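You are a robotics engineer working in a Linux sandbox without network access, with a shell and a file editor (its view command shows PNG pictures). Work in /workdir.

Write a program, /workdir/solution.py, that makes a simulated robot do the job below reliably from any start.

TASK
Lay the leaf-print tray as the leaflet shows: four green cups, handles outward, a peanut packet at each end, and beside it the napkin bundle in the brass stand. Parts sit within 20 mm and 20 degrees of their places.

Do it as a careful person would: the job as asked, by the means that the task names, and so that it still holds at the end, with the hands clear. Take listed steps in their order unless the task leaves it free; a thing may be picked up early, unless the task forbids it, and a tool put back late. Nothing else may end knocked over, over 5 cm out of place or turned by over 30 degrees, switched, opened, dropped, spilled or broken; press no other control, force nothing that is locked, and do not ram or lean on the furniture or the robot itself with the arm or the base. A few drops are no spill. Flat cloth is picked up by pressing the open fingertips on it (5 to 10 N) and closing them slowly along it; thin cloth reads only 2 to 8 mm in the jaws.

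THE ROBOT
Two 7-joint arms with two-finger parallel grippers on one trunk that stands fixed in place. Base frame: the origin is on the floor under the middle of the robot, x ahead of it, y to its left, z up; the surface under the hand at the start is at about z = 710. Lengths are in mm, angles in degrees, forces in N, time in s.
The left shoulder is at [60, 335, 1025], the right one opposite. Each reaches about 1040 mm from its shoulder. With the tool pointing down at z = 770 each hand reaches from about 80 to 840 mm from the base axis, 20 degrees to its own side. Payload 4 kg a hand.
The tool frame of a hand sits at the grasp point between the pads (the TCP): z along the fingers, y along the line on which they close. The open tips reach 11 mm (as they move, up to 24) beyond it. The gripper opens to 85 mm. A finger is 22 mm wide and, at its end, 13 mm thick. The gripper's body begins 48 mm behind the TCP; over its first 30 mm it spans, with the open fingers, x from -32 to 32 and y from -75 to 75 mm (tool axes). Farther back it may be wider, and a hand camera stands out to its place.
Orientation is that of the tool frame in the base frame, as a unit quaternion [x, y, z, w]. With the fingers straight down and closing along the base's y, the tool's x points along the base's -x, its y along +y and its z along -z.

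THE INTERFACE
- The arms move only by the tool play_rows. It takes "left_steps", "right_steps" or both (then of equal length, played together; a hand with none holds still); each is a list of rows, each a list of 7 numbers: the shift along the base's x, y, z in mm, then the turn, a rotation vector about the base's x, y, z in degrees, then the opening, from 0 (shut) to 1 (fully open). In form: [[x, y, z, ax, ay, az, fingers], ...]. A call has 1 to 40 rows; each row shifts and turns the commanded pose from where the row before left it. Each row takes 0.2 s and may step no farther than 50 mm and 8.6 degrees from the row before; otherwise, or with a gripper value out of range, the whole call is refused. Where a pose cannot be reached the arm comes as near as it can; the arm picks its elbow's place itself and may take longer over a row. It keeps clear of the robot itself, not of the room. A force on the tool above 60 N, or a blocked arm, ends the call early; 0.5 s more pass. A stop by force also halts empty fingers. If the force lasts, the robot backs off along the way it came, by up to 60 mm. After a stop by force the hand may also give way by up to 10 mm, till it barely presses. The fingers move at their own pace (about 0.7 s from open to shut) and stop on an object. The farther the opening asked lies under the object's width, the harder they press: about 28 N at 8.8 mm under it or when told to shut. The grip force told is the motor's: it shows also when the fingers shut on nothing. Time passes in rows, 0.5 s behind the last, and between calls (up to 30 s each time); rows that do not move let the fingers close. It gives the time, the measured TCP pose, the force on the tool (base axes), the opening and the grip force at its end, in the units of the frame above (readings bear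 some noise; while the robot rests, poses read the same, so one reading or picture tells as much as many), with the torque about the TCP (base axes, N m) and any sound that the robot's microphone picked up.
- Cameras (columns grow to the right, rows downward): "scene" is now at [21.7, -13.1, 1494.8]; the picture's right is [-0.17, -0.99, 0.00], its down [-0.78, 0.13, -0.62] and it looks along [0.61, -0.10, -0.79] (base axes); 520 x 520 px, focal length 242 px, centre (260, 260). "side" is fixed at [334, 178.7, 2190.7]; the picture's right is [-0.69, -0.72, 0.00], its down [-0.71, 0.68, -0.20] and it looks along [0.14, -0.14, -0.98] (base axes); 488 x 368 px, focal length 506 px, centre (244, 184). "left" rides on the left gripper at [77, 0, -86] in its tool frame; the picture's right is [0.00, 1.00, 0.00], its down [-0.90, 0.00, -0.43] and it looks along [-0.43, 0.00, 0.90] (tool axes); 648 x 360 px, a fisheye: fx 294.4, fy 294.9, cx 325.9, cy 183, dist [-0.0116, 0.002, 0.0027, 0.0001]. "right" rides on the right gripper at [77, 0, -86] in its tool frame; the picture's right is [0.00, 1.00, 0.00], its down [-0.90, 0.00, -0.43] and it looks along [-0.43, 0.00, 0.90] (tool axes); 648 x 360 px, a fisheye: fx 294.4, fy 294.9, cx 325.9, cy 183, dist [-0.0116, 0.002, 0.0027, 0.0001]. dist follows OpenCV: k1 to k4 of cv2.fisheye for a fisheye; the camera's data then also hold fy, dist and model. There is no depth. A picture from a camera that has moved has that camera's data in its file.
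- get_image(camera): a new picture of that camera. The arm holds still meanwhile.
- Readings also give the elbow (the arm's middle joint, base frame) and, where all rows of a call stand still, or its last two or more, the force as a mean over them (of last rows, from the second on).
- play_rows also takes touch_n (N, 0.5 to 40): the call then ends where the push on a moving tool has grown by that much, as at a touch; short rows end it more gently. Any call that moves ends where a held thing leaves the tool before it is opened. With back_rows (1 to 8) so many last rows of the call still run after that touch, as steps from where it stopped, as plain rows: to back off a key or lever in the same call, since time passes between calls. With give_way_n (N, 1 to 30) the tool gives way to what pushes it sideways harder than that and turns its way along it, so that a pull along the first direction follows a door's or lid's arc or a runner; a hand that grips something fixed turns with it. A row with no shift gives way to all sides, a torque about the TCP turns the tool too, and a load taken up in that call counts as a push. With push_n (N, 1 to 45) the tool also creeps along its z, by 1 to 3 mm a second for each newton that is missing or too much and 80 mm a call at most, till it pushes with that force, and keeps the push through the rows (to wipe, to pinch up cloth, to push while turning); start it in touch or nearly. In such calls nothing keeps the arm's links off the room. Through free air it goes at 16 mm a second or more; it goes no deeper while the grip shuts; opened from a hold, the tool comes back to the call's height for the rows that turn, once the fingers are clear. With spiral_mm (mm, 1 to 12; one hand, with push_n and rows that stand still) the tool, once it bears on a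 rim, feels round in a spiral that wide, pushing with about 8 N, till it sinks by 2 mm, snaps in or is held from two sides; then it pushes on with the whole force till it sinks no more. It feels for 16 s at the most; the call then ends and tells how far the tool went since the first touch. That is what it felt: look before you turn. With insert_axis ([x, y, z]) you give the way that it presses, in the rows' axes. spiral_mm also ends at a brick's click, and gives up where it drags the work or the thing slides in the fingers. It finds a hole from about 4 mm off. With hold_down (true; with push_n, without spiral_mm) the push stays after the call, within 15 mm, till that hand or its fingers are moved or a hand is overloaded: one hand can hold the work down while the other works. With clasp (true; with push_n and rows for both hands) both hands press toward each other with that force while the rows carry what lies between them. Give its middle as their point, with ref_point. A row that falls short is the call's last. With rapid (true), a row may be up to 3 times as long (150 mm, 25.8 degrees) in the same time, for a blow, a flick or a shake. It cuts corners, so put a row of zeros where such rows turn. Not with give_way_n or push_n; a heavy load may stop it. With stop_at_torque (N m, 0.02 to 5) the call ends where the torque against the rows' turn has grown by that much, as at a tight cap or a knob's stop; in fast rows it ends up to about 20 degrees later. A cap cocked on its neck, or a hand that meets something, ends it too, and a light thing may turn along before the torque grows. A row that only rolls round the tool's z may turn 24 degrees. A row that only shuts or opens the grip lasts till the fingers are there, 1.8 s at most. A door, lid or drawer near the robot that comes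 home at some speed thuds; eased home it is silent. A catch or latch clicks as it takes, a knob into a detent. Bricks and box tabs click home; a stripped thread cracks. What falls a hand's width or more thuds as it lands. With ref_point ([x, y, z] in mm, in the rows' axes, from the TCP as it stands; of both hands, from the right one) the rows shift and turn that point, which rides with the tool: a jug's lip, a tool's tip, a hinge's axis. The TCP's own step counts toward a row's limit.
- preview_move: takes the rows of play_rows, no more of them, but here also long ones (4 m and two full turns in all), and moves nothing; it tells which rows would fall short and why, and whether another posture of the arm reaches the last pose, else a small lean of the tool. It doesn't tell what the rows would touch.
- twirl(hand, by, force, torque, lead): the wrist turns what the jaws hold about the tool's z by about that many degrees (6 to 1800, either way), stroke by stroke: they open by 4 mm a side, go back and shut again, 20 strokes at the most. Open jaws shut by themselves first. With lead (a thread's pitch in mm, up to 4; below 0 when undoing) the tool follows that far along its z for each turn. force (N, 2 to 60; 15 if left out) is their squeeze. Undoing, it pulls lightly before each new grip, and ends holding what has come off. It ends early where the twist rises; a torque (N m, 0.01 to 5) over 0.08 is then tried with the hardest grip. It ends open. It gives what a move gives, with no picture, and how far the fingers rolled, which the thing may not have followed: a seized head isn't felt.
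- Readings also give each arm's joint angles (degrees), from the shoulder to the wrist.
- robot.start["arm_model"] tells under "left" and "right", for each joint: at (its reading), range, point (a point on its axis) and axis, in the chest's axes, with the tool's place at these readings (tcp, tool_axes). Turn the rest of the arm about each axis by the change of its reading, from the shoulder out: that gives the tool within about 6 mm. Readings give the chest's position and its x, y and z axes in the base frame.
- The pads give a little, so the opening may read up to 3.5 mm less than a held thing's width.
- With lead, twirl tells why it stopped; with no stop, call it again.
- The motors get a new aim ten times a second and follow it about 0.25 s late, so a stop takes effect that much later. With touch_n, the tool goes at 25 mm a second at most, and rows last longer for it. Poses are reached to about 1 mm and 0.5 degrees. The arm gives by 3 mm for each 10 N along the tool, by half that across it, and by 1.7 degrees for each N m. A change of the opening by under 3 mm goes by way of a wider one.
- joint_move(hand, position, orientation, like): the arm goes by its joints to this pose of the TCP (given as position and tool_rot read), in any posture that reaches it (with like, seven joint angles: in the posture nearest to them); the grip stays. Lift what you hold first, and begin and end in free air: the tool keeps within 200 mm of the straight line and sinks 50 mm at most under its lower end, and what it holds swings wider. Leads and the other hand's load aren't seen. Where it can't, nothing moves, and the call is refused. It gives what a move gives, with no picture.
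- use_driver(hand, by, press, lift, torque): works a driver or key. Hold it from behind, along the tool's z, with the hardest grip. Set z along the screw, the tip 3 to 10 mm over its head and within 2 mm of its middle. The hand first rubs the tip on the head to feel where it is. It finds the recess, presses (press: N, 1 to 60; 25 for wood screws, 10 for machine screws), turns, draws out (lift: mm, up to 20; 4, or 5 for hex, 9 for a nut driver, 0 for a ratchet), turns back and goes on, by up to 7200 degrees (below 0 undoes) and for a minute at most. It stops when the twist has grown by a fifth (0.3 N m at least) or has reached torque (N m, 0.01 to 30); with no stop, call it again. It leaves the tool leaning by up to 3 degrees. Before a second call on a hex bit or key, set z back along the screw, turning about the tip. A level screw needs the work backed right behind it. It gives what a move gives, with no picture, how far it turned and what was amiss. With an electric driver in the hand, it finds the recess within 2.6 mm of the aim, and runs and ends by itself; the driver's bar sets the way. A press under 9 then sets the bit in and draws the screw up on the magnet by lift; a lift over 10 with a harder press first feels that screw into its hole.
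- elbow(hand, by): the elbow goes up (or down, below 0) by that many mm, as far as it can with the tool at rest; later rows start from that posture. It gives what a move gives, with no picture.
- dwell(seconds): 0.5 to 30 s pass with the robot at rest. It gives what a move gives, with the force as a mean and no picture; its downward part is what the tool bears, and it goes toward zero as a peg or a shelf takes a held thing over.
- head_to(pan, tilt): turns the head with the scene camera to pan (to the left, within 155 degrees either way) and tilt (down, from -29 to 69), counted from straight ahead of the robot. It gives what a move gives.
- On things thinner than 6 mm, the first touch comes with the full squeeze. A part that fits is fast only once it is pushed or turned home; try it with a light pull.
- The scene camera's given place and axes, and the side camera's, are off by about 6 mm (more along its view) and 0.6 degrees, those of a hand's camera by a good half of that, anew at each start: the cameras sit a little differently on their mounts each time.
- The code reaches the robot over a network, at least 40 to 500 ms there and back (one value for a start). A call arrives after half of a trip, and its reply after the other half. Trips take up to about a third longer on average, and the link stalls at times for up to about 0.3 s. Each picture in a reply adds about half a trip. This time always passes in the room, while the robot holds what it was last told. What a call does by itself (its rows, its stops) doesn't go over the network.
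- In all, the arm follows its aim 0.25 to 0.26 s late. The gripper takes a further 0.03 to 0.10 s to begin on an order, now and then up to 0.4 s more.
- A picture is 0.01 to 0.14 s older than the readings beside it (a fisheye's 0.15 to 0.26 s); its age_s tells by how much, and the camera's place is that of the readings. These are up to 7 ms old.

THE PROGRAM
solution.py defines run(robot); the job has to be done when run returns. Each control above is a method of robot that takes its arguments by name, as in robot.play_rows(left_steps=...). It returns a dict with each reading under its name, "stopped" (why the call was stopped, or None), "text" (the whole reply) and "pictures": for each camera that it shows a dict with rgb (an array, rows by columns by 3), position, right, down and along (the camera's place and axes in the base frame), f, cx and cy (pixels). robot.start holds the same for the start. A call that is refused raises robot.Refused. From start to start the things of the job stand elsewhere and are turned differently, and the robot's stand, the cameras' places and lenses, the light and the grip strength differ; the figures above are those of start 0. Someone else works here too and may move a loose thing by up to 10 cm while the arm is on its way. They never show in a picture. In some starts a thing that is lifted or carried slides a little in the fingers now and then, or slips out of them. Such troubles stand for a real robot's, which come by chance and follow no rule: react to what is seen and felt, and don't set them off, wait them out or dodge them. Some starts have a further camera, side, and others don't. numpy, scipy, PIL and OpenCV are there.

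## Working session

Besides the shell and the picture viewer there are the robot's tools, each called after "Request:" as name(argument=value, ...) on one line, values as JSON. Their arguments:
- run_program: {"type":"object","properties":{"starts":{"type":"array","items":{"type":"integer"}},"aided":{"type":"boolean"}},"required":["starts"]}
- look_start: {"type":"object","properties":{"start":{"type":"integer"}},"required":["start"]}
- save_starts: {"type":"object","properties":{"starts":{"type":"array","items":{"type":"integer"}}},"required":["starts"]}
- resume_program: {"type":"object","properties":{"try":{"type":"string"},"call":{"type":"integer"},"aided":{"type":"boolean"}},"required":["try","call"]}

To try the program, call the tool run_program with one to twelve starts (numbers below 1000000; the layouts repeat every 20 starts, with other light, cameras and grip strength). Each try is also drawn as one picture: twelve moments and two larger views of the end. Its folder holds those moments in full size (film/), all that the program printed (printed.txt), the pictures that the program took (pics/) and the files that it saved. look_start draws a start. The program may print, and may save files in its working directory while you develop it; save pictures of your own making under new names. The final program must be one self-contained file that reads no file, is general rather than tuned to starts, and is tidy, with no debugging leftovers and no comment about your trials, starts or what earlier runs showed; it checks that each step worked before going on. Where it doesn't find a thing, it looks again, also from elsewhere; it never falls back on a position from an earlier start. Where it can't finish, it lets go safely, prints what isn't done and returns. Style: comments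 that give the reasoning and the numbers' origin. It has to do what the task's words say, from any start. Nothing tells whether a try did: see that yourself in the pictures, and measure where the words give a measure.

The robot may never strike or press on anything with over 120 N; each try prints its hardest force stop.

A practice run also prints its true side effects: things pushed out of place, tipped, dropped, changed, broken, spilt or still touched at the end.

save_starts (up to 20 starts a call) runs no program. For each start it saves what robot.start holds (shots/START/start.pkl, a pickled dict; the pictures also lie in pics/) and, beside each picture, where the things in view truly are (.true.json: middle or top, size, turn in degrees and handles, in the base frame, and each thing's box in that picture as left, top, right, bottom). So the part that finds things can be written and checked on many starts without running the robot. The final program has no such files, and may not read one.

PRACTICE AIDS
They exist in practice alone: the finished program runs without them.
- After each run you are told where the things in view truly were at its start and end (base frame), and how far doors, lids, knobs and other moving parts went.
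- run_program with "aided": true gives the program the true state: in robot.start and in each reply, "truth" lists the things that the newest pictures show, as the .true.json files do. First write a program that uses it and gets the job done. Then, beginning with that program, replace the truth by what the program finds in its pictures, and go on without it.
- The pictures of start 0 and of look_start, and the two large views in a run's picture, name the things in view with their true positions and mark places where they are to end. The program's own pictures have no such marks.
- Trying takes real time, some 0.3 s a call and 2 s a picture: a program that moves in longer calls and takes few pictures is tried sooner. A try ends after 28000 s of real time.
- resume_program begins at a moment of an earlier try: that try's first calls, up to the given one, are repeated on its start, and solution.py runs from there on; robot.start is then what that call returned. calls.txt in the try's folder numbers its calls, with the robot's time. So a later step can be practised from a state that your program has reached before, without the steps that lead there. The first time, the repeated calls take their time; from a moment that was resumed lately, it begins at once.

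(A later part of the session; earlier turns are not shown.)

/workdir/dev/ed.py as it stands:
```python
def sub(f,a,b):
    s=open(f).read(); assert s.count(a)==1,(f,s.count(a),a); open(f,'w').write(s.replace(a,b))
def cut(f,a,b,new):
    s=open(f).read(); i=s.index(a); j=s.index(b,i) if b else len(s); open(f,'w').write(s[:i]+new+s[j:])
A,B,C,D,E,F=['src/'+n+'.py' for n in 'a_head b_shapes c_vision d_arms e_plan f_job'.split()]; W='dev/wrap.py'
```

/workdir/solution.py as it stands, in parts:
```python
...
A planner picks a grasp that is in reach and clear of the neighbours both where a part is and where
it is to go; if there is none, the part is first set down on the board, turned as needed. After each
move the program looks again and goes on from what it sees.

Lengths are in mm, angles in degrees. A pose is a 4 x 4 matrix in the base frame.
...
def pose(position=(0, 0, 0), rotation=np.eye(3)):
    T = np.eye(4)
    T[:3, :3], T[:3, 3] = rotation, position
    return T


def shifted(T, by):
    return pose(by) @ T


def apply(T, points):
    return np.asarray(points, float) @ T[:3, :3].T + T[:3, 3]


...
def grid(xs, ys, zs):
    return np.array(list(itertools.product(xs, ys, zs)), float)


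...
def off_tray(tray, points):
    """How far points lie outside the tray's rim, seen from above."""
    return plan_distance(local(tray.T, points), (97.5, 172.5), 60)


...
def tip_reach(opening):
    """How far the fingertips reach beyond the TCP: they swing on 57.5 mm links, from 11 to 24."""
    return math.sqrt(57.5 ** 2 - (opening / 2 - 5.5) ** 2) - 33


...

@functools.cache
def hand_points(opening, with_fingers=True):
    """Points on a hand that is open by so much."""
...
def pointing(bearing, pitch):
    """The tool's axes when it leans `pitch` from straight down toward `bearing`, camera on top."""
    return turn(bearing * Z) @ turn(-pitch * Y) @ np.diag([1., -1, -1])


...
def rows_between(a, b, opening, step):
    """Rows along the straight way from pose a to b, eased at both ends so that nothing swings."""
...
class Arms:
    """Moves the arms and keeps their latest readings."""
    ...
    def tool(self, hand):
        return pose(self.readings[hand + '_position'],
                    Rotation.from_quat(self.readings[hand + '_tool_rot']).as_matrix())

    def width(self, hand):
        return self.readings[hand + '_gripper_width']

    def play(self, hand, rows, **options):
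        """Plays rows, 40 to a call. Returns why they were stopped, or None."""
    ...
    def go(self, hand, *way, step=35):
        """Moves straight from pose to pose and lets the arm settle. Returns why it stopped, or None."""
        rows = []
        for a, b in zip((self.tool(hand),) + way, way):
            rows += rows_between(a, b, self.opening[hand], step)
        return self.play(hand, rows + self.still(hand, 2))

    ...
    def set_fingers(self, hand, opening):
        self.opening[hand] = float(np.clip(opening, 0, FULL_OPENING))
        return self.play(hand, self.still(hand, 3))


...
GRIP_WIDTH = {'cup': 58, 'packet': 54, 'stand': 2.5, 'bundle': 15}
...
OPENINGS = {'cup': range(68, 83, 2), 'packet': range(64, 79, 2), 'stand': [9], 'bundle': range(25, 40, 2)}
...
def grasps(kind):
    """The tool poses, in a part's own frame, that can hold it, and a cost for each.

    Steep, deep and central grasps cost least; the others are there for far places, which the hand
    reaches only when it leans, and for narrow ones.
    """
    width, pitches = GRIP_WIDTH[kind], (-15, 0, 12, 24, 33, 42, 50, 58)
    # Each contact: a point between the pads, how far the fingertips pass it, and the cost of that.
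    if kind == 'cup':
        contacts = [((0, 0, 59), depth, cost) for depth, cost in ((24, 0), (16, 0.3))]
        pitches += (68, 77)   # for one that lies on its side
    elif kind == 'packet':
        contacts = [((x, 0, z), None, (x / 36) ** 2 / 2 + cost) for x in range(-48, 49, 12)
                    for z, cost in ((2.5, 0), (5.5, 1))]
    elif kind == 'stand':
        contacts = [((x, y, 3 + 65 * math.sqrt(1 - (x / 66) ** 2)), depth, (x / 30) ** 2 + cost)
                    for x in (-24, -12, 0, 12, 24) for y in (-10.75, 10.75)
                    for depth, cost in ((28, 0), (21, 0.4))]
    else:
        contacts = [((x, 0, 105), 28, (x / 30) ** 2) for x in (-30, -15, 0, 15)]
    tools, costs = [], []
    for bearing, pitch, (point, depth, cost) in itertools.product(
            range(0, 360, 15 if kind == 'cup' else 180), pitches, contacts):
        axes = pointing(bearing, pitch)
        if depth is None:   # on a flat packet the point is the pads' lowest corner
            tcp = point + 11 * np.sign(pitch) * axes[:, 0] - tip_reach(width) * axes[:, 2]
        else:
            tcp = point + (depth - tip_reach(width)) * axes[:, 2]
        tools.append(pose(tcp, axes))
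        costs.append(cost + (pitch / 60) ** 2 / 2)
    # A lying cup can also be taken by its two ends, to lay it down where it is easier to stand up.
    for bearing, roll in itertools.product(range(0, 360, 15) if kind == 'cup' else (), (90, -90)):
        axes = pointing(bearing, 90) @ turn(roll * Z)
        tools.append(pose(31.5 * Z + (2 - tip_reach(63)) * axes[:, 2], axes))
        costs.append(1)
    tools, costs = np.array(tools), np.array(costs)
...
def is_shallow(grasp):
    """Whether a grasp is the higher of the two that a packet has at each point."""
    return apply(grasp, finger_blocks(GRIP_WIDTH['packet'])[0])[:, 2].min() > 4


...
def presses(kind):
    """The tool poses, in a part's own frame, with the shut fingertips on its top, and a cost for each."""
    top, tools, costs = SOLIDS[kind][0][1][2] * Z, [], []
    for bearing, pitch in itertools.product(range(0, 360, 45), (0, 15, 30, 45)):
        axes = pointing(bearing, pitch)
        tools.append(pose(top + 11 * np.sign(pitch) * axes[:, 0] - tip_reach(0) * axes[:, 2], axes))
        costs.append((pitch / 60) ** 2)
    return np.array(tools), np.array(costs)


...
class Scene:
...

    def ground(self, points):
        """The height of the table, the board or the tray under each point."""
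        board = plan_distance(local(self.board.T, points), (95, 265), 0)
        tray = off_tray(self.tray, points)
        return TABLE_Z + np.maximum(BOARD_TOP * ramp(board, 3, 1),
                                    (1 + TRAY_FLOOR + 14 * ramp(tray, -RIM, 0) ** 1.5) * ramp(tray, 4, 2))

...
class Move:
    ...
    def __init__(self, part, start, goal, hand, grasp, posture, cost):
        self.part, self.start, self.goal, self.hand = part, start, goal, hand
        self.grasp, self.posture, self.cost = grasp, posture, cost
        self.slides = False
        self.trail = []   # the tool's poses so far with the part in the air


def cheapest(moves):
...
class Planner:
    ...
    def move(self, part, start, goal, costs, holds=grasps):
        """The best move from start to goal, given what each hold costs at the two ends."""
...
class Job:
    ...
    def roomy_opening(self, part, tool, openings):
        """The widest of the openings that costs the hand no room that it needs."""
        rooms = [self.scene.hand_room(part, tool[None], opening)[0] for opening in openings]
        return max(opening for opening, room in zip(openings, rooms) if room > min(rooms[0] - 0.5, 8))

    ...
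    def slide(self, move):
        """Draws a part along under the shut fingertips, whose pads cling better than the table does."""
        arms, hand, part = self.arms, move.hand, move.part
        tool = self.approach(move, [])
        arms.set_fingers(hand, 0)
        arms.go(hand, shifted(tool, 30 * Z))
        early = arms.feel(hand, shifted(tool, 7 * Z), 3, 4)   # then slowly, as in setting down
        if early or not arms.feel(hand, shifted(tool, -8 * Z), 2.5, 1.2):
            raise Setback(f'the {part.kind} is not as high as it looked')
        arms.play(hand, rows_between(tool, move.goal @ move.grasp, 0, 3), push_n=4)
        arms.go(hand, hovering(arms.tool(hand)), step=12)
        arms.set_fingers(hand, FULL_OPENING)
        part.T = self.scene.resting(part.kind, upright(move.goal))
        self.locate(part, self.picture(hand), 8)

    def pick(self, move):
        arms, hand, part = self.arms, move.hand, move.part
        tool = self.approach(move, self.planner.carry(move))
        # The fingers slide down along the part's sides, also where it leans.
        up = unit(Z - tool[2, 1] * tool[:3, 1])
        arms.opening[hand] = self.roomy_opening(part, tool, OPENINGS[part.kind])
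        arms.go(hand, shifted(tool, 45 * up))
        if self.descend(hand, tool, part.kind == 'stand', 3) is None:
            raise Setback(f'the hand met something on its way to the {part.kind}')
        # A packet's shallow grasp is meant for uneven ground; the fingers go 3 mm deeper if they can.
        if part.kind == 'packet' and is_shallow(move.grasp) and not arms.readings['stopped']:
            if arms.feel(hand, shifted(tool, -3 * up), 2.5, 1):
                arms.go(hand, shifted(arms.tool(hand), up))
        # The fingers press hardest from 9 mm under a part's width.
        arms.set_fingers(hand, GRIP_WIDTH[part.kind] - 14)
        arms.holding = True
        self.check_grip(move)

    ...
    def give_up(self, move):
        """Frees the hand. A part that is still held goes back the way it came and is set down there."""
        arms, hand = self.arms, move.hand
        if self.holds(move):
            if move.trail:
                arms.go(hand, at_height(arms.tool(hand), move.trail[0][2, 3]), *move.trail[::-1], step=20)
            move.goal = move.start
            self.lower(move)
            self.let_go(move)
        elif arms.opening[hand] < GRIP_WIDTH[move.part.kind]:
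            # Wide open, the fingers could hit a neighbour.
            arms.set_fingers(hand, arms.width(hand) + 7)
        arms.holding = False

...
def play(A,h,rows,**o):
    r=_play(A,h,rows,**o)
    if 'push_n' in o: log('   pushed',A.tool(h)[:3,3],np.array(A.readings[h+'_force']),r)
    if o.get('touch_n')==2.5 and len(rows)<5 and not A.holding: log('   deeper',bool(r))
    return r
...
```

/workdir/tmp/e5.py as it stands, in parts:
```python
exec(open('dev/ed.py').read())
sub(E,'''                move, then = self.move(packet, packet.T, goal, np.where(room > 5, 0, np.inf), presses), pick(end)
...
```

```bash
cd /workdir; grep -n "p81\]\|p82\]\|p83\]" runs/034_start9/log.txt | cut -c1-230; ls runs/034_start9 runs/034_start9/film; ls runs/034_start9/pics | sed -n 80,95p; cat dev/x9.py
```

```text
185:[724 p81] recognise True 3s {'right': array([ 2.1,  0.1, -2.5,  0.1,  0.1, -0.2])}
186:[724 p81]      tray at (713, -70, 711), turned 1, leaning 0 q0.46 err [-0.8  1.4  0.5] yaw -0 truetilt 0
187:[724 p81]      board at (408, -10, 711), turned -1, leaning 0 q0.85 err [-0.2  0.8  0.6] yaw -0 truetilt 0
188:[724 p81]      bundle at (718, -333, 713), turned 1, leaning 0 q0.42 err [ 1.1 -1.  -0.5] yaw 0 truetilt 0
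189:[724 p81]      cup at (755, -29, 714), turned -0, leaning 0 q0.55 err [-0.4  0.4 -0.5] yaw -1 truetilt 0
190:[724 p81]      cup at (670, -109, 714), turned -176, leaning 0 q0.51 err [-1.7  0.6 -0.5] yaw 0 truetilt 0
191:[724 p81]      cup at (670, -33, 714), turned 178, leaning 0 q0.45 err [-1.9  0.5 -0.5] yaw -2 truetilt 0
192:[724 p81]      cup at (754, -108, 714), turned 1, leaning 0 q0.45 err [-0.7  0.3 -0.5] yaw 0 truetilt 0
193:[724 p81]      stand at (718, -333, 710), turned 1, leaning 0 q0.64 err [-0.9 -0.   0. ] yaw 0 truetilt 0
194:[724 p81]      packet at (672, 43, 717), turned 0, leaning 7 q0.63 err [-0.6  1.1  0.3] yaw 0 truetilt 5
195:[724 p81]      packet at (661, -174, 717), turned -5, leaning 9 q0.58 err [-0.4  1.2 -0.4] yaw -0 truetilt 9
196:[724 p81] MOVE packet at (672, 43, 717), turned 0, leaning 7 -> [711.8  44.4 728. ] yaw 1 tip 15 | right pitch 45 tcp [-56.5   0.   27. ] cost 5.5 room [9.  6.8] 14s
197:[750 p82]    close packet at (672, 43, 717), turned 0, leaning 7 q0.59 err [-0.6  1.1  0.3] yaw 0 truetilt 5
198:[756 p82]    deeper False
199:[758 p82]    failed pick q0.45
200:[760 p82] SETBACK no hold of the packet
runs/034_start9:
calls.txt
film
film.png
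log.txt
pics
printed.txt
solution.py

runs/034_start9/film:
00_0s.png
01_67s.png
02_121s.png
03_206s.png
04_320s.png
05_494s.png
06_755s.png
07_961s.png
08_1188s.png
09_1464s.png
10_1805s.png
11_2164s.png
132_right.png
138_right.json
138_right.png
145_right.json
145_right.png
153_right.json
153_right.png
158_right.json
158_right.png
161_right.json
161_right.png
164_right.json
164_right.png
168_right.json
168_right.png
171_right.json

# ---- experiment: lets packets go over the tray's near corner
MAXBAD,MAXCLOCK=16,2600
RNG=np.random.default_rng(int(time.time()*1000)%2**31); LEFT=[5]; PLAN=[None]
_carry=Job.carry; _ml=Job.move_load; _play=Arms.play
def play(A,h,rows,**o):
    r=_play(A,h,rows,**o)
    if 'push_n' in o: log('   pushed',A.tool(h)[:3,3],np.array(A.readings[h+'_force']),r)
    if o.get('touch_n')==2.5 and len(rows)<5 and not A.holding: log('   deeper',bool(r))
    return r
Arms.play=play
def carry(J,m):
    PLAN[0]=None; _carry(J,m)
    if m.part.kind=='packet' and LEFT[0] and off_tray(J.scene.tray,m.goal[:3,3])<0:
        LEFT[0]-=1; A=J.arms; h=m.hand; t=A.tool(h); x=RNG.uniform(25,85)
        back=shifted(t,np.array([-x-10,RNG.uniform(-6,6),0])); back[:3,:3]=turn(RNG.uniform(-12,12)*Z)@back[:3,:3]
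        A.go(h,back); o=61/85; rows=[[5.,0,0,0,0,0,o]]*3+[[0.]*6+[o]]*3
        A.play(h,rows); A.opening[h]=61; A.holding=False; log('CASE True',round(x)); log('SABOTAGE'); J.check_grip(m)
Job.carry=carry
```

```bash
cd /workdir; awk '{print}' runs/034_start9/calls.txt | awk 'NR<=4{print} ' | cut -c1-200; grep -n " 7[4-7][0-9]\.[0-9]" runs/034_start9/calls.txt | cut -c1-260 | head -30
```

```text
1 6.7 s joint_move
2 16.5 s joint_move
3 17.7 s play_rows
4 17.7 s get_image
358:358 748.0 s joint_move
359:359 748.0 s preview_move
360:360 750.0 s play_rows
361:361 750.1 s get_image
362:362 752.2 s play_rows
363:363 755.3 s play_rows
364:364 756.5 s play_rows
365:365 757.9 s play_rows
366:366 760.1 s play_rows
367:367 762.7 s play_rows
368:368 769.2 s joint_move
369:369 770.8 s play_rows
370:370 770.9 s get_image
371:371 774.4 s joint_move
372:372 775.6 s play_rows
373:373 775.7 s get_image
```

View /workdir/runs/034_start9/film/06_755s.png

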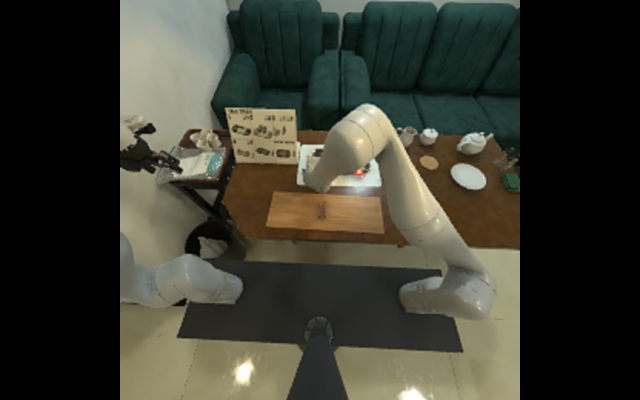

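```bash
cd /workdir; cat src/*.py > solution.py; cat >> solution.py <<'EOF'

def run(robot):
    np.set_printoptions(precision=1, suppress=True, linewidth=200)
    A=Arms(robot); h='right'
    def show(n,pic=False):
        r=A.readings; print(n,np.array(r[h+'_position']),'F',np.array(r[h+'_force']),'M',r[h+'_moment'],'w',r[h+'_gripper_width'],r[h+'_finger_force'],r.get('stopped'))
        if pic:
            p=robot.get_image(camera=h); 
            print('   ',[(t['name'][:6],np.array(t.get('centre',[0])).round(),t.get('tilt')) for t in p['truth'] if t['name'][:4] in('leaf','gree','pean')])
    show('start',True)
    A.set_fingers(h,40); show('shut',True)
    A.set_fingers(h,A.width(h)+7); show('open',True)
    for i in range(6):
        A.go(h,shifted(A.tool(h),6*Z),step=6); show('up',i in(1,5))
EOF
```

```text
(no output)
```

Request:
resume_program(try="034_start9", call=364, aided=true)

```text
start 9: the program ran to its end; ended at 768 s after 13 calls; force stops 0; side effects: none; picture: runs/035_start9/film.png
truly, at the start (base frame, mm): green cup middle [481.0, -142.0, 750.0], turned 125.0 degrees; green cup middle [450.0, -296.0, 746.0], turned -12.0 degrees; green cup middle [337.0, -92.0, 750.0], turned 31.0 degrees; green cup middle [352.0, -255.0, 750.0], turned 102.0 degrees; peanut packet middle [507.0, 246.0, 728.0], turned -58.0 degrees; peanut packet middle [411.0, 132.0, 728.0], turned -93.0 degrees; brass napkin stand middle [410.0, 62.0, 752.0], turned -1.0 degrees; napkin bundle middle [408.0, 4.0, 770.0], turned -1.0 degrees; snack board middle [408.0, -11.0, 727.0], turned -91.0 degrees; placemat middle [708.0, -74.0, 710.0]; leaf-print serving tray middle [712.0, -72.0, 720.0], turned -88.0 degrees; teaspoon middle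 [650.0, -425.0, 717.0], turned 5.0 degrees; leaflet middle [780.0, 322.0, 830.0], turned -90.0 degrees; teaspoon middle [655.0, -475.0, 717.0], turned -4.0 degrees
truly, at the end (base frame, mm): green cup middle [763.0, -30.0, 746.0], turned 0.0 degrees; green cup middle [662.0, -112.0, 746.0], turned -177.0 degrees; green cup middle [662.0, -35.0, 746.0], turned 180.0 degrees; green cup middle [351.0, -264.0, 750.0], turned 102.0 degrees; peanut packet middle [686.0, 43.0, 725.0], turned -100.0 degrees; peanut packet middle [415.0, 154.0, 728.0], turned -86.0 degrees; brass napkin stand middle [719.0, -333.0, 744.0], turned 1.0 degrees; napkin bundle middle [718.0, -332.0, 766.0], turned 1.0 degrees; placemat middle [707.0, -75.0, 710.0]; leaf-print serving tray middle [714.0, -74.0, 720.0], turned -89.0 degrees; snack board middle [408.0, -11.0, 727.0], turned -91.0 degrees; leaflet middle [780.0, 322.0, 830.0], turned -90.0 degrees; snack packet middle [661.0, 627.0, 743.0], turned 89.0 degrees; paper napkin middle [632.0, 702.0, 743.0]; paper napkin middle [627.0, 711.0, 742.0]; paper napkin middle [631.0, 714.0, 743.0]
start [619.2  40.5 746.8] F [-0.1  0.5  0.8] M [0.0, 0.03, -0.01] w 75.9 0.0 None
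    [('green ', array([762., -28., 746.]), 0), ('green ', array([ 661., -110.,  746.]), 0), ('green ', array([661., -33., 746.]), 0), ('green ', array([ 351., -264.,  750.]), 0), ('peanut', array([685.,  44., 725.]), 4), ('peanut', array([415., 154., 728.]), 0), ('leaf-p', array([713., -72., 719.]), 0), ('leafle', array([780., 322., 830.]), 0)]
shut [618.   43.6 749.1] F [0.3 1.6 2.2] M [0.09, -0.01, 0.04] w 40.3 0.9 None
    [('green ', array([763., -30., 746.]), 0), ('green ', array([ 662., -112.,  746.]), 0), ('green ', array([662., -35., 746.]), 0), ('green ', array([ 351., -264.,  750.]), 0), ('peanut', array([686.,  43., 725.]), 4), ('peanut', array([415., 154., 728.]), 0), ('leaf-p', array([714., -74., 719.]), 0), ('leafle', array([780., 322., 830.]), 0)]
open [619.   41.3 748. ] F [-0.6 -1.5  3.2] M [0.1, 0.01, -0.02] w 47.4 0.0 None
    [('green ', array([763., -30., 746.]), 0), ('green ', array([ 662., -112.,  746.]), 0), ('green ', array([662., -35., 746.]), 0), ('green ', array([ 351., -264.,  750.]), 0), ('peanut', array([687.,  43., 725.]), 5), ('peanut', array([415., 154., 728.]), 0), ('leaf-p', array([714., -73., 720.]), 0), ('leafle', array([780., 322., 830.]), 0)]
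up [618.8  41.5 752.9] F [-0.5 -0.5 -0.5] M [0.03, 0.03, -0.02] w 47.2 0.1 None
up [618.5  41.3 759.1] F [ 0.1 -0.7  0.3] M [0.02, -0.03, -0.02] w 47.2 0.0 None
    [('green ', array([763., -30., 746.]), 0), ('green ', array([ 662., -112.,  746.]), 0), ('green ', array([662., -35., 746.]), 0), ('green ', array([ 351., -264.,  750.]), 0), ('peanut', array([686.,  43., 725.]), 5), ('peanut', array([415., 154., 728.]), 0), ('leaf-p', array([714., -74., 720.]), 0), ('leafle', array([780., 322., 830.]), 0)]
up [618.7  42.2 765.3] F [-0.2  0.5  0. ] M [0.0, 0.01, 0.0] w 47.2 0.1 None
up [618.3  41.7 770.7] F [-0.1  0.6  0.8] M [0.02, -0.03, 0.0] w 47.2 0.0 None
up [618.2  41.6 776.8] F [-1.2  0.8  0.1] M [-0.02, -0.02, -0.01] w 47.2 0.0 None
up [618.3  41.6 783.1] F [-0.1 -0.1  0.5] M [-0.03, 0.02, 0.03] w 47.2 0.0 None
    [('green ', array([763., -30., 746.]), 0), ('green ', array([ 662., -112.,  746.]), 0), ('green ', array([662., -35., 746.]), 0), ('green ', array([ 351., -264.,  750.]), 0), ('peanut', array([686.,  43., 725.]), 5), ('peanut', array([415., 154., 728.]), 0), ('leaf-p', array([714., -74., 720.]), 0), ('leafle', array([780., 322., 830.]), 0)]
```

```bash
cd /workdir; grep -n "p207\]\|p208\]" runs/034_start9/log.txt | cut -c1-230 | tail -9; for d in runs/034_start*; do echo $d; grep -A3 "deeper" $d/log.txt | grep "deeper\|grip\|SETBACK\|failed" | cut -c1-90 | tr '\n' '|' | sed 's/  */ /g; s/\[[0-9]* p[0-9]*\]//g'; echo; grep -c "leaning [5-9][0-9]" $d/log.txt; done
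```

```text
471:[2031 p207]      stand at (748, -342, 710), turned 5, leaning 0 q0.66 err [-1.7  0.4  0. ] yaw 0 truetilt 0
472:[2031 p207]      packet at (694, 42, 716), turned -10, leaning 7 q0.68 err [-1.7  0.8  0.9] yaw -0 truetilt 4
473:[2031 p207]      packet at (738, -190, 714), turned 8, leaning 0 q0.65 err [ 0.6 -0.5 -0.5] yaw 1 truetilt 0
474:[2031 p207] MOVE packet at (694, 42, 716), turned -10, leaning 7 -> [716.4  36.1 733.7] yaw 5 tip 21 | right pitch 48 tcp [-32.5   0.   27. ] cost 4.3 room [10.2  9.9] 1s
475:[2043 p208]    close packet at (694, 42, 716), turned -10, leaning 7 q0.63 err [-1.7  0.8  0.9] yaw -0 truetilt 4
476:[2050 p208]    deeper False
477:[2051 p208]    grip 56.3 [0.  3.1 5. ] [0.16, -0.04, 0.03]
478:[2057 p208]    lowered True 0.2
479:[2064 p208] SETBACK the packet was stopped on its way
runs/034_start0
 deeper False| grip 55.9 [0.6 0. 0.8] [0.01, 0.02, 0.0]| deeper False| grip 56.2 [-2.3 1.5 1.3] [0.09, 0.02, 0.1]|
0
runs/034_start16
 deeper False| grip 55.9 [-0.1 -0.4 0.9] [0.0, 0.04, 0.0]| deeper False| grip 55.8 [-0.4 0.3 -0.5] [-0.02, 0.0, 0.01]| deeper False| grip 56.0 [-1.4 1. 4.8] [0.01, -0.13, 0.04]| deeper False| grip 55.9 [-2.2 -2.5 1.4] [-0.06, 0.01, -0.05]|
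0
runs/034_start17
 deeper False| grip 56.2 [-0.2 -0.5 0.9] [0.01, -0.05, -0.01]| deeper False| grip 55.7 [-0.2 0.1 0.3] [-0.02, -0.02, 0.01]|
0
runs/034_start2
 deeper False| grip 56.2 [0.1 0.6 0.9] [0.09, 0.03, 0.0]|
0
runs/034_start3
 deeper False| grip 56.0 [ 1.2 -0.2 1. ] [0.0, 0.0, 0.02]| deeper False| grip 56.4 [-0.7 0.6 2.3] [-0.04, -0.1, -0.01]| deeper False| grip 56.1 [ 1.7 -0.1 1.8] [-0.05, -0.03, 0.04]| deeper True| grip 55.9 [ 1.5 -1.3 2.3] [-0.05, -0.05, 0.02]|
0
runs/034_start9
 deeper True| grip 55.9 [-0.2 0.1 0.7] [-0.02, -0.01, -0.02]| deeper False| failed pick q0.45| SETBACK no hold of the packet| deeper True| failed pick q0.61| SETBACK no hold of the packet| deeper True| failed pick q0.57| SETBACK no hold of the packet| deeper False| grip 56.3 [0. 3.1 5. ] [0.16, -0.04, 0.03]| SETBACK the packet was stopped on its way| deeper True| grip 56.1 [-0.2 -0.5 0.4] [-0.02, 0.02, 0.02]|
33
```

```bash
cd /workdir; cp -r src tmp/src_034; python3 - <<'EOF'
exec(open('dev/ed.py').read())
sub(A,'''it is to go; if there is none, the part is first set down on the board, turned as needed. After each
move the program looks again and goes on from what it sees.
''','''it is to go; if there is none, the part is first set down on the board, turned as needed. A packet
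that lies where the fingers cannot get round it is first slid to a better spot. After each move the
program looks again and goes on from what it sees.
''')
sub(E,'''        if depth is None:   # on a flat packet the point is the pads' lowest corner
            tcp = point + 11 * np.sign(pitch) * axes[:, 0] - tip_reach(width) * axes[:, 2]
        else:
''','''        if depth is None:
            tcp = tcp_over(point, axes, width)
        else:
''')
sub(E,'''@functools.cache
def grasps(kind):''','''def tcp_over(point, axes, opening):
    """Where the TCP is when the lowest edge of the 22 mm wide fingertips lies at a point."""
    return point - 11 * np.sign(-axes[2, 0].round(3)) * axes[:, 0] - tip_reach(opening) * axes[:, 2]


@functools.cache
def grasps(kind):''')
sub(E,'''    # Each contact: a point between the pads, how far the fingertips pass it, and the cost of that.
''','''    # Each contact: a point between the pads, how far the fingertips pass it, and the cost of that.
    # On a flat packet the point is where the fingertips end: 2.5 mm up, or 5.5 for uneven ground.
''')
sub(E,'''    """Whether a grasp is the higher of the two that a packet has at each point."""''',
 '''    """Whether a packet's grasp is one for uneven ground, with the fingertips 5.5 and not 2.5 mm up."""''')
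sub(E,'''        tools.append(pose(top + 11 * np.sign(pitch) * axes[:, 0] - tip_reach(0) * axes[:, 2], axes))''',
 '''        tools.append(pose(tcp_over(top, axes, 0), axes))''')
sub(E,'''    def ground(self, points):''','''    def shuts_across_rim(self, tool, opening, width):
        """Whether a fingertip that shuts at this pose comes in over the tray's edge, known to 2 mm."""
        before, after = (off_tray(self.tray, apply(tool, grid((-11, 11), (-w / 2, w / 2), (tip_reach(w),))))
                         for w in (opening, width))
        return ((before > -2) & (after < 2)).any()

    def ground(self, points):''')
sub(E,'''        self.slides = False
        self.trail = []   # the tool's poses so far with the part in the air
''','''        self.slides = False
        self.opening = 0   # with which the fingers came down round the part
        self.trail = []    # the tool's poses so far with the part in the air
''')
sub(F,'''        arms.opening[hand] = self.roomy_opening(part, tool, OPENINGS[part.kind])
        arms.go(hand, shifted(tool, 45 * up))''','''        arms.opening[hand] = move.opening = self.roomy_opening(part, tool, OPENINGS[part.kind])
        arms.go(hand, shifted(tool, 45 * up))''')
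sub(F,'''        # A packet's shallow grasp is meant for uneven ground; the fingers go 3 mm deeper if they can.
        if part.kind == 'packet' and is_shallow(move.grasp) and not arms.readings['stopped']:
''','''        # A shallow grasp holds poorly, so the fingers go down to the usual depth if they feel nothing.
        # But not from outside the tray: they would shut on its rim and hook under it.
        if (part.kind == 'packet' and is_shallow(move.grasp) and not arms.readings['stopped']
                and not self.scene.shuts_across_rim(tool, move.opening, GRIP_WIDTH['packet'])):
''')
sub(F,'''            # Wide open, the fingers could hit a neighbour.
            arms.set_fingers(hand, arms.width(hand) + 7)
''','''            # Wide open, the fingers could hit a neighbour. Where they came down, they leave as they came.
            arms.set_fingers(hand, max(arms.width(hand) + 7, 0 if move.trail else move.opening))
''')
sub(F,'''        arms.play(hand, rows_between(tool, move.goal @ move.grasp, 0, 3), push_n=4)
''','''        # 4 N is many times the packet's weight, so the pads carry it along, yet it does not crush it.
        arms.play(hand, rows_between(tool, move.goal @ move.grasp, 0, 3), push_n=4)
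''')
EOF
cat src/*.py > solution.py; cat tmp/src_034/*.py > tmp/old034.py
python3 - <<'EOF'
import numpy as np, sys
sys.path.insert(0,'/workdir'); sys.path.insert(0,'/workdir/tmp')
import solution as n, old034 as o
for k in ('cup','packet','stand','bundle'):
    a,b=n.grasps(k),o.grasps(k); print(k,a[0].shape,b[0].shape,abs(a[0]-b[0]).max() if a[0].shape==b[0].shape else None)
print(abs(n.presses('packet')[0]-o.presses('packet')[0]).max())
print(n.pointing(0,30))
EOF
```

```text
cup (284, 4, 4) (284, 4, 4) 0.0
packet (280, 4, 4) (280, 4, 4) 0.0
stand (88, 4, 4) (88, 4, 4) 0.0
bundle (59, 4, 4) (59, 4, 4) 0.0
0.0
[[ 0.8660254  0.         0.5      ]
 [ 0.        -1.         0.       ]
 [ 0.5        0.        -0.8660254]]
```

```bash
cd /workdir; python3 - <<'EOF'
exec(open('dev/ed.py').read())
sub(E,"point - 11 * np.sign(-axes[2, 0].round(3)) * axes[:, 0]","point + 11 * np.sign(axes[2, 0].round(3)) * axes[:, 0]")
EOF
cat src/*.py > solution.py; awk 'length > 110 {print FILENAME": "FNR": "length}' solution.py
python3 - <<'EOF'
import ast,re,collections
s=open('/workdir/solution.py').read(); t=ast.parse(s)
used=collections.Counter()
for n in ast.walk(t):
    if isinstance(n,ast.Name) and isinstance(n.ctx,ast.Load): used[n.id]+=1
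    if isinstance(n,ast.Attribute) and isinstance(n.ctx,ast.Load): used[n.attr]+=1
for n in ast.walk(t):
    if isinstance(n,(ast.FunctionDef,ast.ClassDef)) and not used[n.name]: print('unused def',n.name)
    if isinstance(n,ast.Name) and isinstance(n.ctx,ast.Store) and not used[n.id] and n.id!='_': print('unused name',n.id,n.lineno)
    if isinstance(n,ast.Attribute) and isinstance(n.ctx,ast.Store) and not used[n.attr]: print('unused attr',n.attr,n.lineno)
for f in ast.walk(t):
    if isinstance(f,ast.FunctionDef):
        loads={n.id for n in ast.walk(f) if isinstance(n,ast.Name) and isinstance(n.ctx,ast.Load)}
        for n in ast.walk(f):
            if isinstance(n,ast.Name) and isinstance(n.ctx,ast.Store) and n.id not in loads and n.id!='_': print('unused local',f.name,n.id,n.lineno)
        for a in f.args.args:
            if a.arg not in loads and a.arg!='self': print('unused arg',f.name,a.arg)
EOF
grep -n -i "trial\|earlier run\|start [0-9]\|debug\|truth\|open(" solution.py; cat src/*.py dev/wrap_light.py dev/x9.py > solution.py
```

```text
unused def run
unused def __init__
unused def __repr__
unused def __init__
unused def __init__
unused def __init__
unused def __init__
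unused def __init__
unused def __init__
```

Request:
run_program(starts=[9,29,49,3,23,18], aided=true)

```text
start 9: the program ran to its end; ended at 852 s after 386 calls; force stops 0; side effects: none; picture: runs/036_start9/film.png
truly, at the start (base frame, mm): green cup middle [481.0, -142.0, 750.0], turned 125.0 degrees; green cup middle [450.0, -296.0, 746.0], turned -12.0 degrees; green cup middle [337.0, -92.0, 750.0], turned 31.0 degrees; green cup middle [352.0, -255.0, 750.0], turned 102.0 degrees; peanut packet middle [507.0, 246.0, 728.0], turned -58.0 degrees; peanut packet middle [411.0, 132.0, 728.0], turned -93.0 degrees; brass napkin stand middle [410.0, 62.0, 752.0], turned -1.0 degrees; napkin bundle middle [408.0, 4.0, 770.0], turned -1.0 degrees; snack board middle [408.0, -11.0, 727.0], turned -91.0 degrees; placemat middle [708.0, -74.0, 710.0]; leaf-print serving tray middle [712.0, -72.0, 720.0], turned -88.0 degrees; teaspoon middle [650.0, -425.0, 717.0], turned 5.0 degrees; leaflet middle [780.0, 322.0, 830.0], turned -90.0 degrees; teaspoon middle [655.0, -475.0, 717.0], turned -4.0 degrees
truly, at the end (base frame, mm): green cup middle [761.0, -26.0, 746.0], turned 1.0 degrees; green cup middle [662.0, -112.0, 746.0], turned -174.0 degrees; green cup middle [660.0, -32.0, 746.0], turned -174.0 degrees; green cup middle [765.0, -106.0, 746.0], turned -5.0 degrees; peanut packet middle [709.0, 43.0, 724.0], turned -95.0 degrees; peanut packet middle [712.0, -180.0, 724.0], turned -82.0 degrees; brass napkin stand middle [719.0, -334.0, 744.0], turned 2.0 degrees; napkin bundle middle [721.0, -334.0, 766.0], turned 2.0 degrees; snack packet middle [661.0, 627.0, 743.0], turned 89.0 degrees; paper napkin middle [632.0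, 702.0, 743.0]; paper napkin middle [627.0, 711.0, 742.0]; paper napkin middle [631.0, 714.0, 743.0]; snack packet middle [661.0, 626.0, 724.0], turned 90.0 degrees; teaspoon middle [655.0, -475.0, 717.0], turned -4.0 degrees; zip bag middle [640.0, 713.0, 739.0]; teaspoon middle [650.0, -425.0, 717.0], turned 5.0 degrees
Looking again: no hold of the packet
Looking again: no hold of the packet
Looking again: no hold of the packet
Looking again: no hold of the packet
Looking again: no hold of the packet
The tray is laid.
clock 852.4 pics 87

start 29: the program ran to its end; ended at 1655 s after 782 calls; force stops 0; side effects: none; picture: runs/036_start29/film.png
truly, at the start (base frame, mm): green cup middle [481.0, -142.0, 750.0], turned 125.0 degrees; green cup middle [450.0, -296.0, 746.0], turned -12.0 degrees; green cup middle [337.0, -92.0, 750.0], turned 31.0 degrees; green cup middle [352.0, -255.0, 750.0], turned 102.0 degrees; peanut packet middle [507.0, 246.0, 728.0], turned -58.0 degrees; peanut packet middle [411.0, 132.0, 728.0], turned -93.0 degrees; brass napkin stand middle [410.0, 62.0, 752.0], turned -1.0 degrees; napkin bundle middle [408.0, 4.0, 770.0], turned -1.0 degrees; leaflet middle [780.0, 322.0, 830.0], turned -90.0 degrees; snack board middle [408.0, -11.0, 727.0], turned -91.0 degrees; leaf-print serving tray middle [712.0, -72.0, 720.0], turned -88.0 degrees; placemat middle [708.0, -74.0, 710.0]; teaspoon middle [650.0, -425.0, 717.0], turned 5.0 degrees; teaspoon middle [655.0, -475.0, 717.0], turned -4.0 degrees
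truly, at the end (base frame, mm): green cup middle [787.0, -65.0, 746.0], turned -9.0 degrees; green cup middle [669.0, -126.0, 746.0], turned 176.0 degrees; green cup middle [687.0, -43.0, 746.0], turned 167.0 degrees; green cup middle [765.0, -143.0, 746.0], turned -18.0 degrees; peanut packet middle [749.0, 30.0, 724.0], turned -95.0 degrees; peanut packet middle [714.0, -205.0, 724.0], turned -100.0 degrees; brass napkin stand middle [685.0, -354.0, 744.0], turned -10.0 degrees; napkin bundle middle [684.0, -353.0, 766.0], turned -11.0 degrees; snack packet middle [661.0, 627.0, 743.0], turned 89.0 degrees; paper napkin middle [632.0, 702.0, 743.0]; paper napkin middle [627.0, 711.0, 742.0]; paper napkin middle [631.0, 714.0, 743.0]; snack packet middle [661.0, 626.0, 724.0], turned 90.0 degrees; teaspoon middle [655.0, -475.0, 717.0], turned -4.0 degrees; zip bag middle [640.0, 713.0, 739.0]; teaspoon middle [650.0, -425.0, 717.0], turned 5.0 degrees
Looking again: no hold of the packet
Looking again: no hold of the packet
Looking again: no hold of the packet
Looking again: no hold of the packet
Looking again: no hold of the packet
Looking again: the tray is not where it was
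Looking again: no hold of the packet
Looking again: no hold of the packet
The tray is laid.
clock 1654.9 pics 177

start 49: the program ran to its end; ended at 1223 s after 519 calls; force stops 0; side effects: none; picture: runs/036_start49/film.png
truly, at the start (base frame, mm): green cup middle [481.0, -142.0, 750.0], turned 125.0 degrees; green cup middle [450.0, -296.0, 746.0], turned -12.0 degrees; green cup middle [337.0, -92.0, 750.0], turned 31.0 degrees; green cup middle [352.0, -255.0, 750.0], turned 102.0 degrees; peanut packet middle [507.0, 246.0, 728.0], turned -58.0 degrees; peanut packet middle [411.0, 132.0, 728.0], turned -93.0 degrees; brass napkin stand middle [410.0, 62.0, 752.0], turned -1.0 degrees; napkin bundle middle [408.0, 4.0, 770.0], turned -1.0 degrees; snack board middle [408.0, -11.0, 727.0], turned -91.0 degrees; leaflet middle [780.0, 322.0, 830.0], turned -90.0 degrees; placemat middle [707.0, -75.0, 710.0]; leaf-print serving tray middle [712.0, -72.0, 720.0], turned -89.0 degrees; teaspoon middle [650.0, -425.0, 717.0], turned 5.0 degrees; teaspoon middle [655.0, -475.0, 717.0], turned -4.0 degrees
truly, at the end (base frame, mm): green cup middle [764.0, -34.0, 746.0], turned 6.0 degrees; green cup middle [665.0, -121.0, 746.0], turned -173.0 degrees; green cup middle [659.0, -40.0, 746.0], turned -179.0 degrees; green cup middle [770.0, -113.0, 746.0], turned 1.0 degrees; peanut packet middle [727.0, -193.0, 724.0], turned -86.0 degrees; peanut packet middle [705.0, 33.0, 724.0], turned -89.0 degrees; brass napkin stand middle [739.0, -341.0, 744.0], turned 5.0 degrees; napkin bundle middle [738.0, -340.0, 766.0], turned 5.0 degrees; snack packet middle [662.0, 627.0, 743.0], turned 89.0 degrees; paper napkin middle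 [632.0, 702.0, 743.0]; paper napkin middle [627.0, 711.0, 742.0]; paper napkin middle [631.0, 714.0, 743.0]; snack packet middle [662.0, 626.0, 724.0], turned 90.0 degrees; teaspoon middle [655.0, -475.0, 717.0], turned -4.0 degrees; zip bag middle [640.0, 713.0, 739.0]; teaspoon middle [650.0, -425.0, 717.0], turned 5.0 degrees
Looking again: the hand met something on its way to the packet
Looking again: no hold of the packet
Looking again: no hold of the packet
Looking again: no hold of the packet
Looking again: no hold of the packet
Looking again: no hold of the packet
Looking again: no hold of the packet
The tray is laid.
clock 1222.4 pics 118

start 3: the program ran to its end; ended at 1358 s after 631 calls; force stops 0; side effects: none; picture: runs/036_start3/film.png
truly, at the start (base frame, mm): green cup middle [626.0, -181.0, 750.0], turned 33.0 degrees; green cup middle [573.0, -406.0, 744.0], turned -119.0 degrees; green cup middle [458.0, -222.0, 750.0], turned 178.0 degrees; green cup middle [453.0, -355.0, 750.0], turned -138.0 degrees; peanut packet middle [525.0, 107.0, 728.0], turned -87.0 degrees; peanut packet middle [525.0, 23.0, 728.0], turned -92.0 degrees; brass napkin stand middle [525.0, -47.0, 752.0], turned 0.0 degrees; napkin bundle middle [525.0, -105.0, 770.0], turned 0.0 degrees; snack board middle [525.0, -120.0, 727.0], turned -90.0 degrees; teaspoon middle [750.0, -525.0, 717.0], turned 5.0 degrees; placemat middle [807.0, -175.0, 710.0]; leaf-print serving tray middle [812.0, -172.0, 719.0], turned -89.0 degrees; teaspoon middle [755.0, -575.0, 717.0], turned -4.0 degrees
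truly, at the end (base frame, mm): green cup middle [891.0, -178.0, 746.0], turned 8.0 degrees; green cup middle [881.0, -102.0, 746.0], turned 10.0 degrees; green cup middle [778.0, -115.0, 746.0], turned -173.0 degrees; green cup middle [788.0, -192.0, 746.0], turned -174.0 degrees; peanut packet middle [855.0, -259.0, 724.0], turned -86.0 degrees; peanut packet middle [815.0, -36.0, 724.0], turned -84.0 degrees; brass napkin stand middle [873.0, -410.0, 745.0], turned 8.0 degrees; napkin bundle middle [873.0, -410.0, 767.0], turned 8.0 degrees
Looking again: no hold of the packet
Looking again: no hold of the packet
Looking again: no hold of the packet
Looking again: no hold of the packet
Looking again: the tray is not where it was
Looking again: no hold of the packet
The tray is laid.
clock 1357.6 pics 144

start 23: the program ran to its end; ended at 956 s after 400 calls; force stops 0; side effects: none; picture: runs/036_start23/film.png
truly, at the start (base frame, mm): green cup middle [626.0, -181.0, 750.0], turned 33.0 degrees; green cup middle [573.0, -406.0, 744.0], turned -119.0 degrees; green cup middle [458.0, -222.0, 750.0], turned 178.0 degrees; green cup middle [453.0, -355.0, 750.0], turned -138.0 degrees; peanut packet middle [525.0, 107.0, 728.0], turned -87.0 degrees; peanut packet middle [525.0, 23.0, 728.0], turned -92.0 degrees; brass napkin stand middle [525.0, -47.0, 752.0], turned 0.0 degrees; napkin bundle middle [525.0, -105.0, 770.0], turned 0.0 degrees; snack board middle [525.0, -120.0, 727.0], turned -90.0 degrees; teaspoon middle [750.0, -525.0, 717.0], turned 5.0 degrees
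truly, at the end (base frame, mm): green cup middle [866.0, -206.0, 746.0], turned 3.0 degrees; green cup middle [866.0, -126.0, 746.0], turned 4.0 degrees; green cup middle [763.0, -129.0, 746.0], turned -179.0 degrees; green cup middle [763.0, -208.0, 746.0], turned 179.0 degrees; peanut packet middle [815.0, -277.0, 724.0], turned -84.0 degrees; peanut packet middle [814.0, -57.0, 724.0], turned -97.0 degrees; brass napkin stand middle [821.0, -432.0, 744.0], turned 1.0 degrees; napkin bundle middle [820.0, -432.0, 766.0], turned 2.0 degrees
Looking again: the cup is not where it should be
Looking again: no hold of the packet
Looking again: no hold of the packet
Looking again: no hold of the packet
Looking again: no hold of the packet
Looking again: no hold of the packet
The tray is laid.
clock 955.7 pics 93

start 18: the program ran to its end; ended at 1190 s after 570 calls; force stops 0; side effects: none; picture: runs/036_start18/film.png
truly, at the start (base frame, mm): green cup middle [558.0, -123.0, 750.0], turned 95.0 degrees; green cup middle [597.0, -259.0, 745.0], turned -66.0 degrees; green cup middle [386.0, -88.0, 750.0], turned -128.0 degrees; green cup middle [450.0, -288.0, 750.0], turned -101.0 degrees; peanut packet middle [475.0, 207.0, 728.0], turned -87.0 degrees; peanut packet middle [475.0, 123.0, 728.0], turned -92.0 degrees; brass napkin stand middle [475.0, 53.0, 752.0], turned 0.0 degrees; napkin bundle middle [475.0, -5.0, 770.0], turned 0.0 degrees; snack board middle [475.0, -20.0, 727.0], turned -90.0 degrees; leaflet middle [839.0, 327.0, 830.0], turned -91.0 degrees
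truly, at the end (base frame, mm): green cup middle [825.0, -97.0, 746.0], turned 4.0 degrees; green cup middle [821.0, -17.0, 746.0], turned 4.0 degrees; green cup middle [716.0, -25.0, 746.0], turned -177.0 degrees; green cup middle [721.0, -101.0, 746.0], turned -179.0 degrees; peanut packet middle [780.0, -172.0, 724.0], turned -85.0 degrees; peanut packet middle [767.0, 53.0, 724.0], turned -91.0 degrees; brass napkin stand middle [783.0, -325.0, 744.0], turned 2.0 degrees; napkin bundle middle [784.0, -327.0, 766.0], turned 3.0 degrees; snack packet middle [712.0, 627.0, 743.0], turned 89.0 degrees; paper napkin middle [682.0, 702.0, 743.0]
Looking again: no hold of the packet
Looking again: no hold of the packet
Looking again: no hold of the packet
Looking again: no hold of the packet
Looking again: no hold of the packet
Looking again: no hold of the packet
Looking again: the cup was stopped on its way
The tray is laid.
clock 1189.6 pics 130
```

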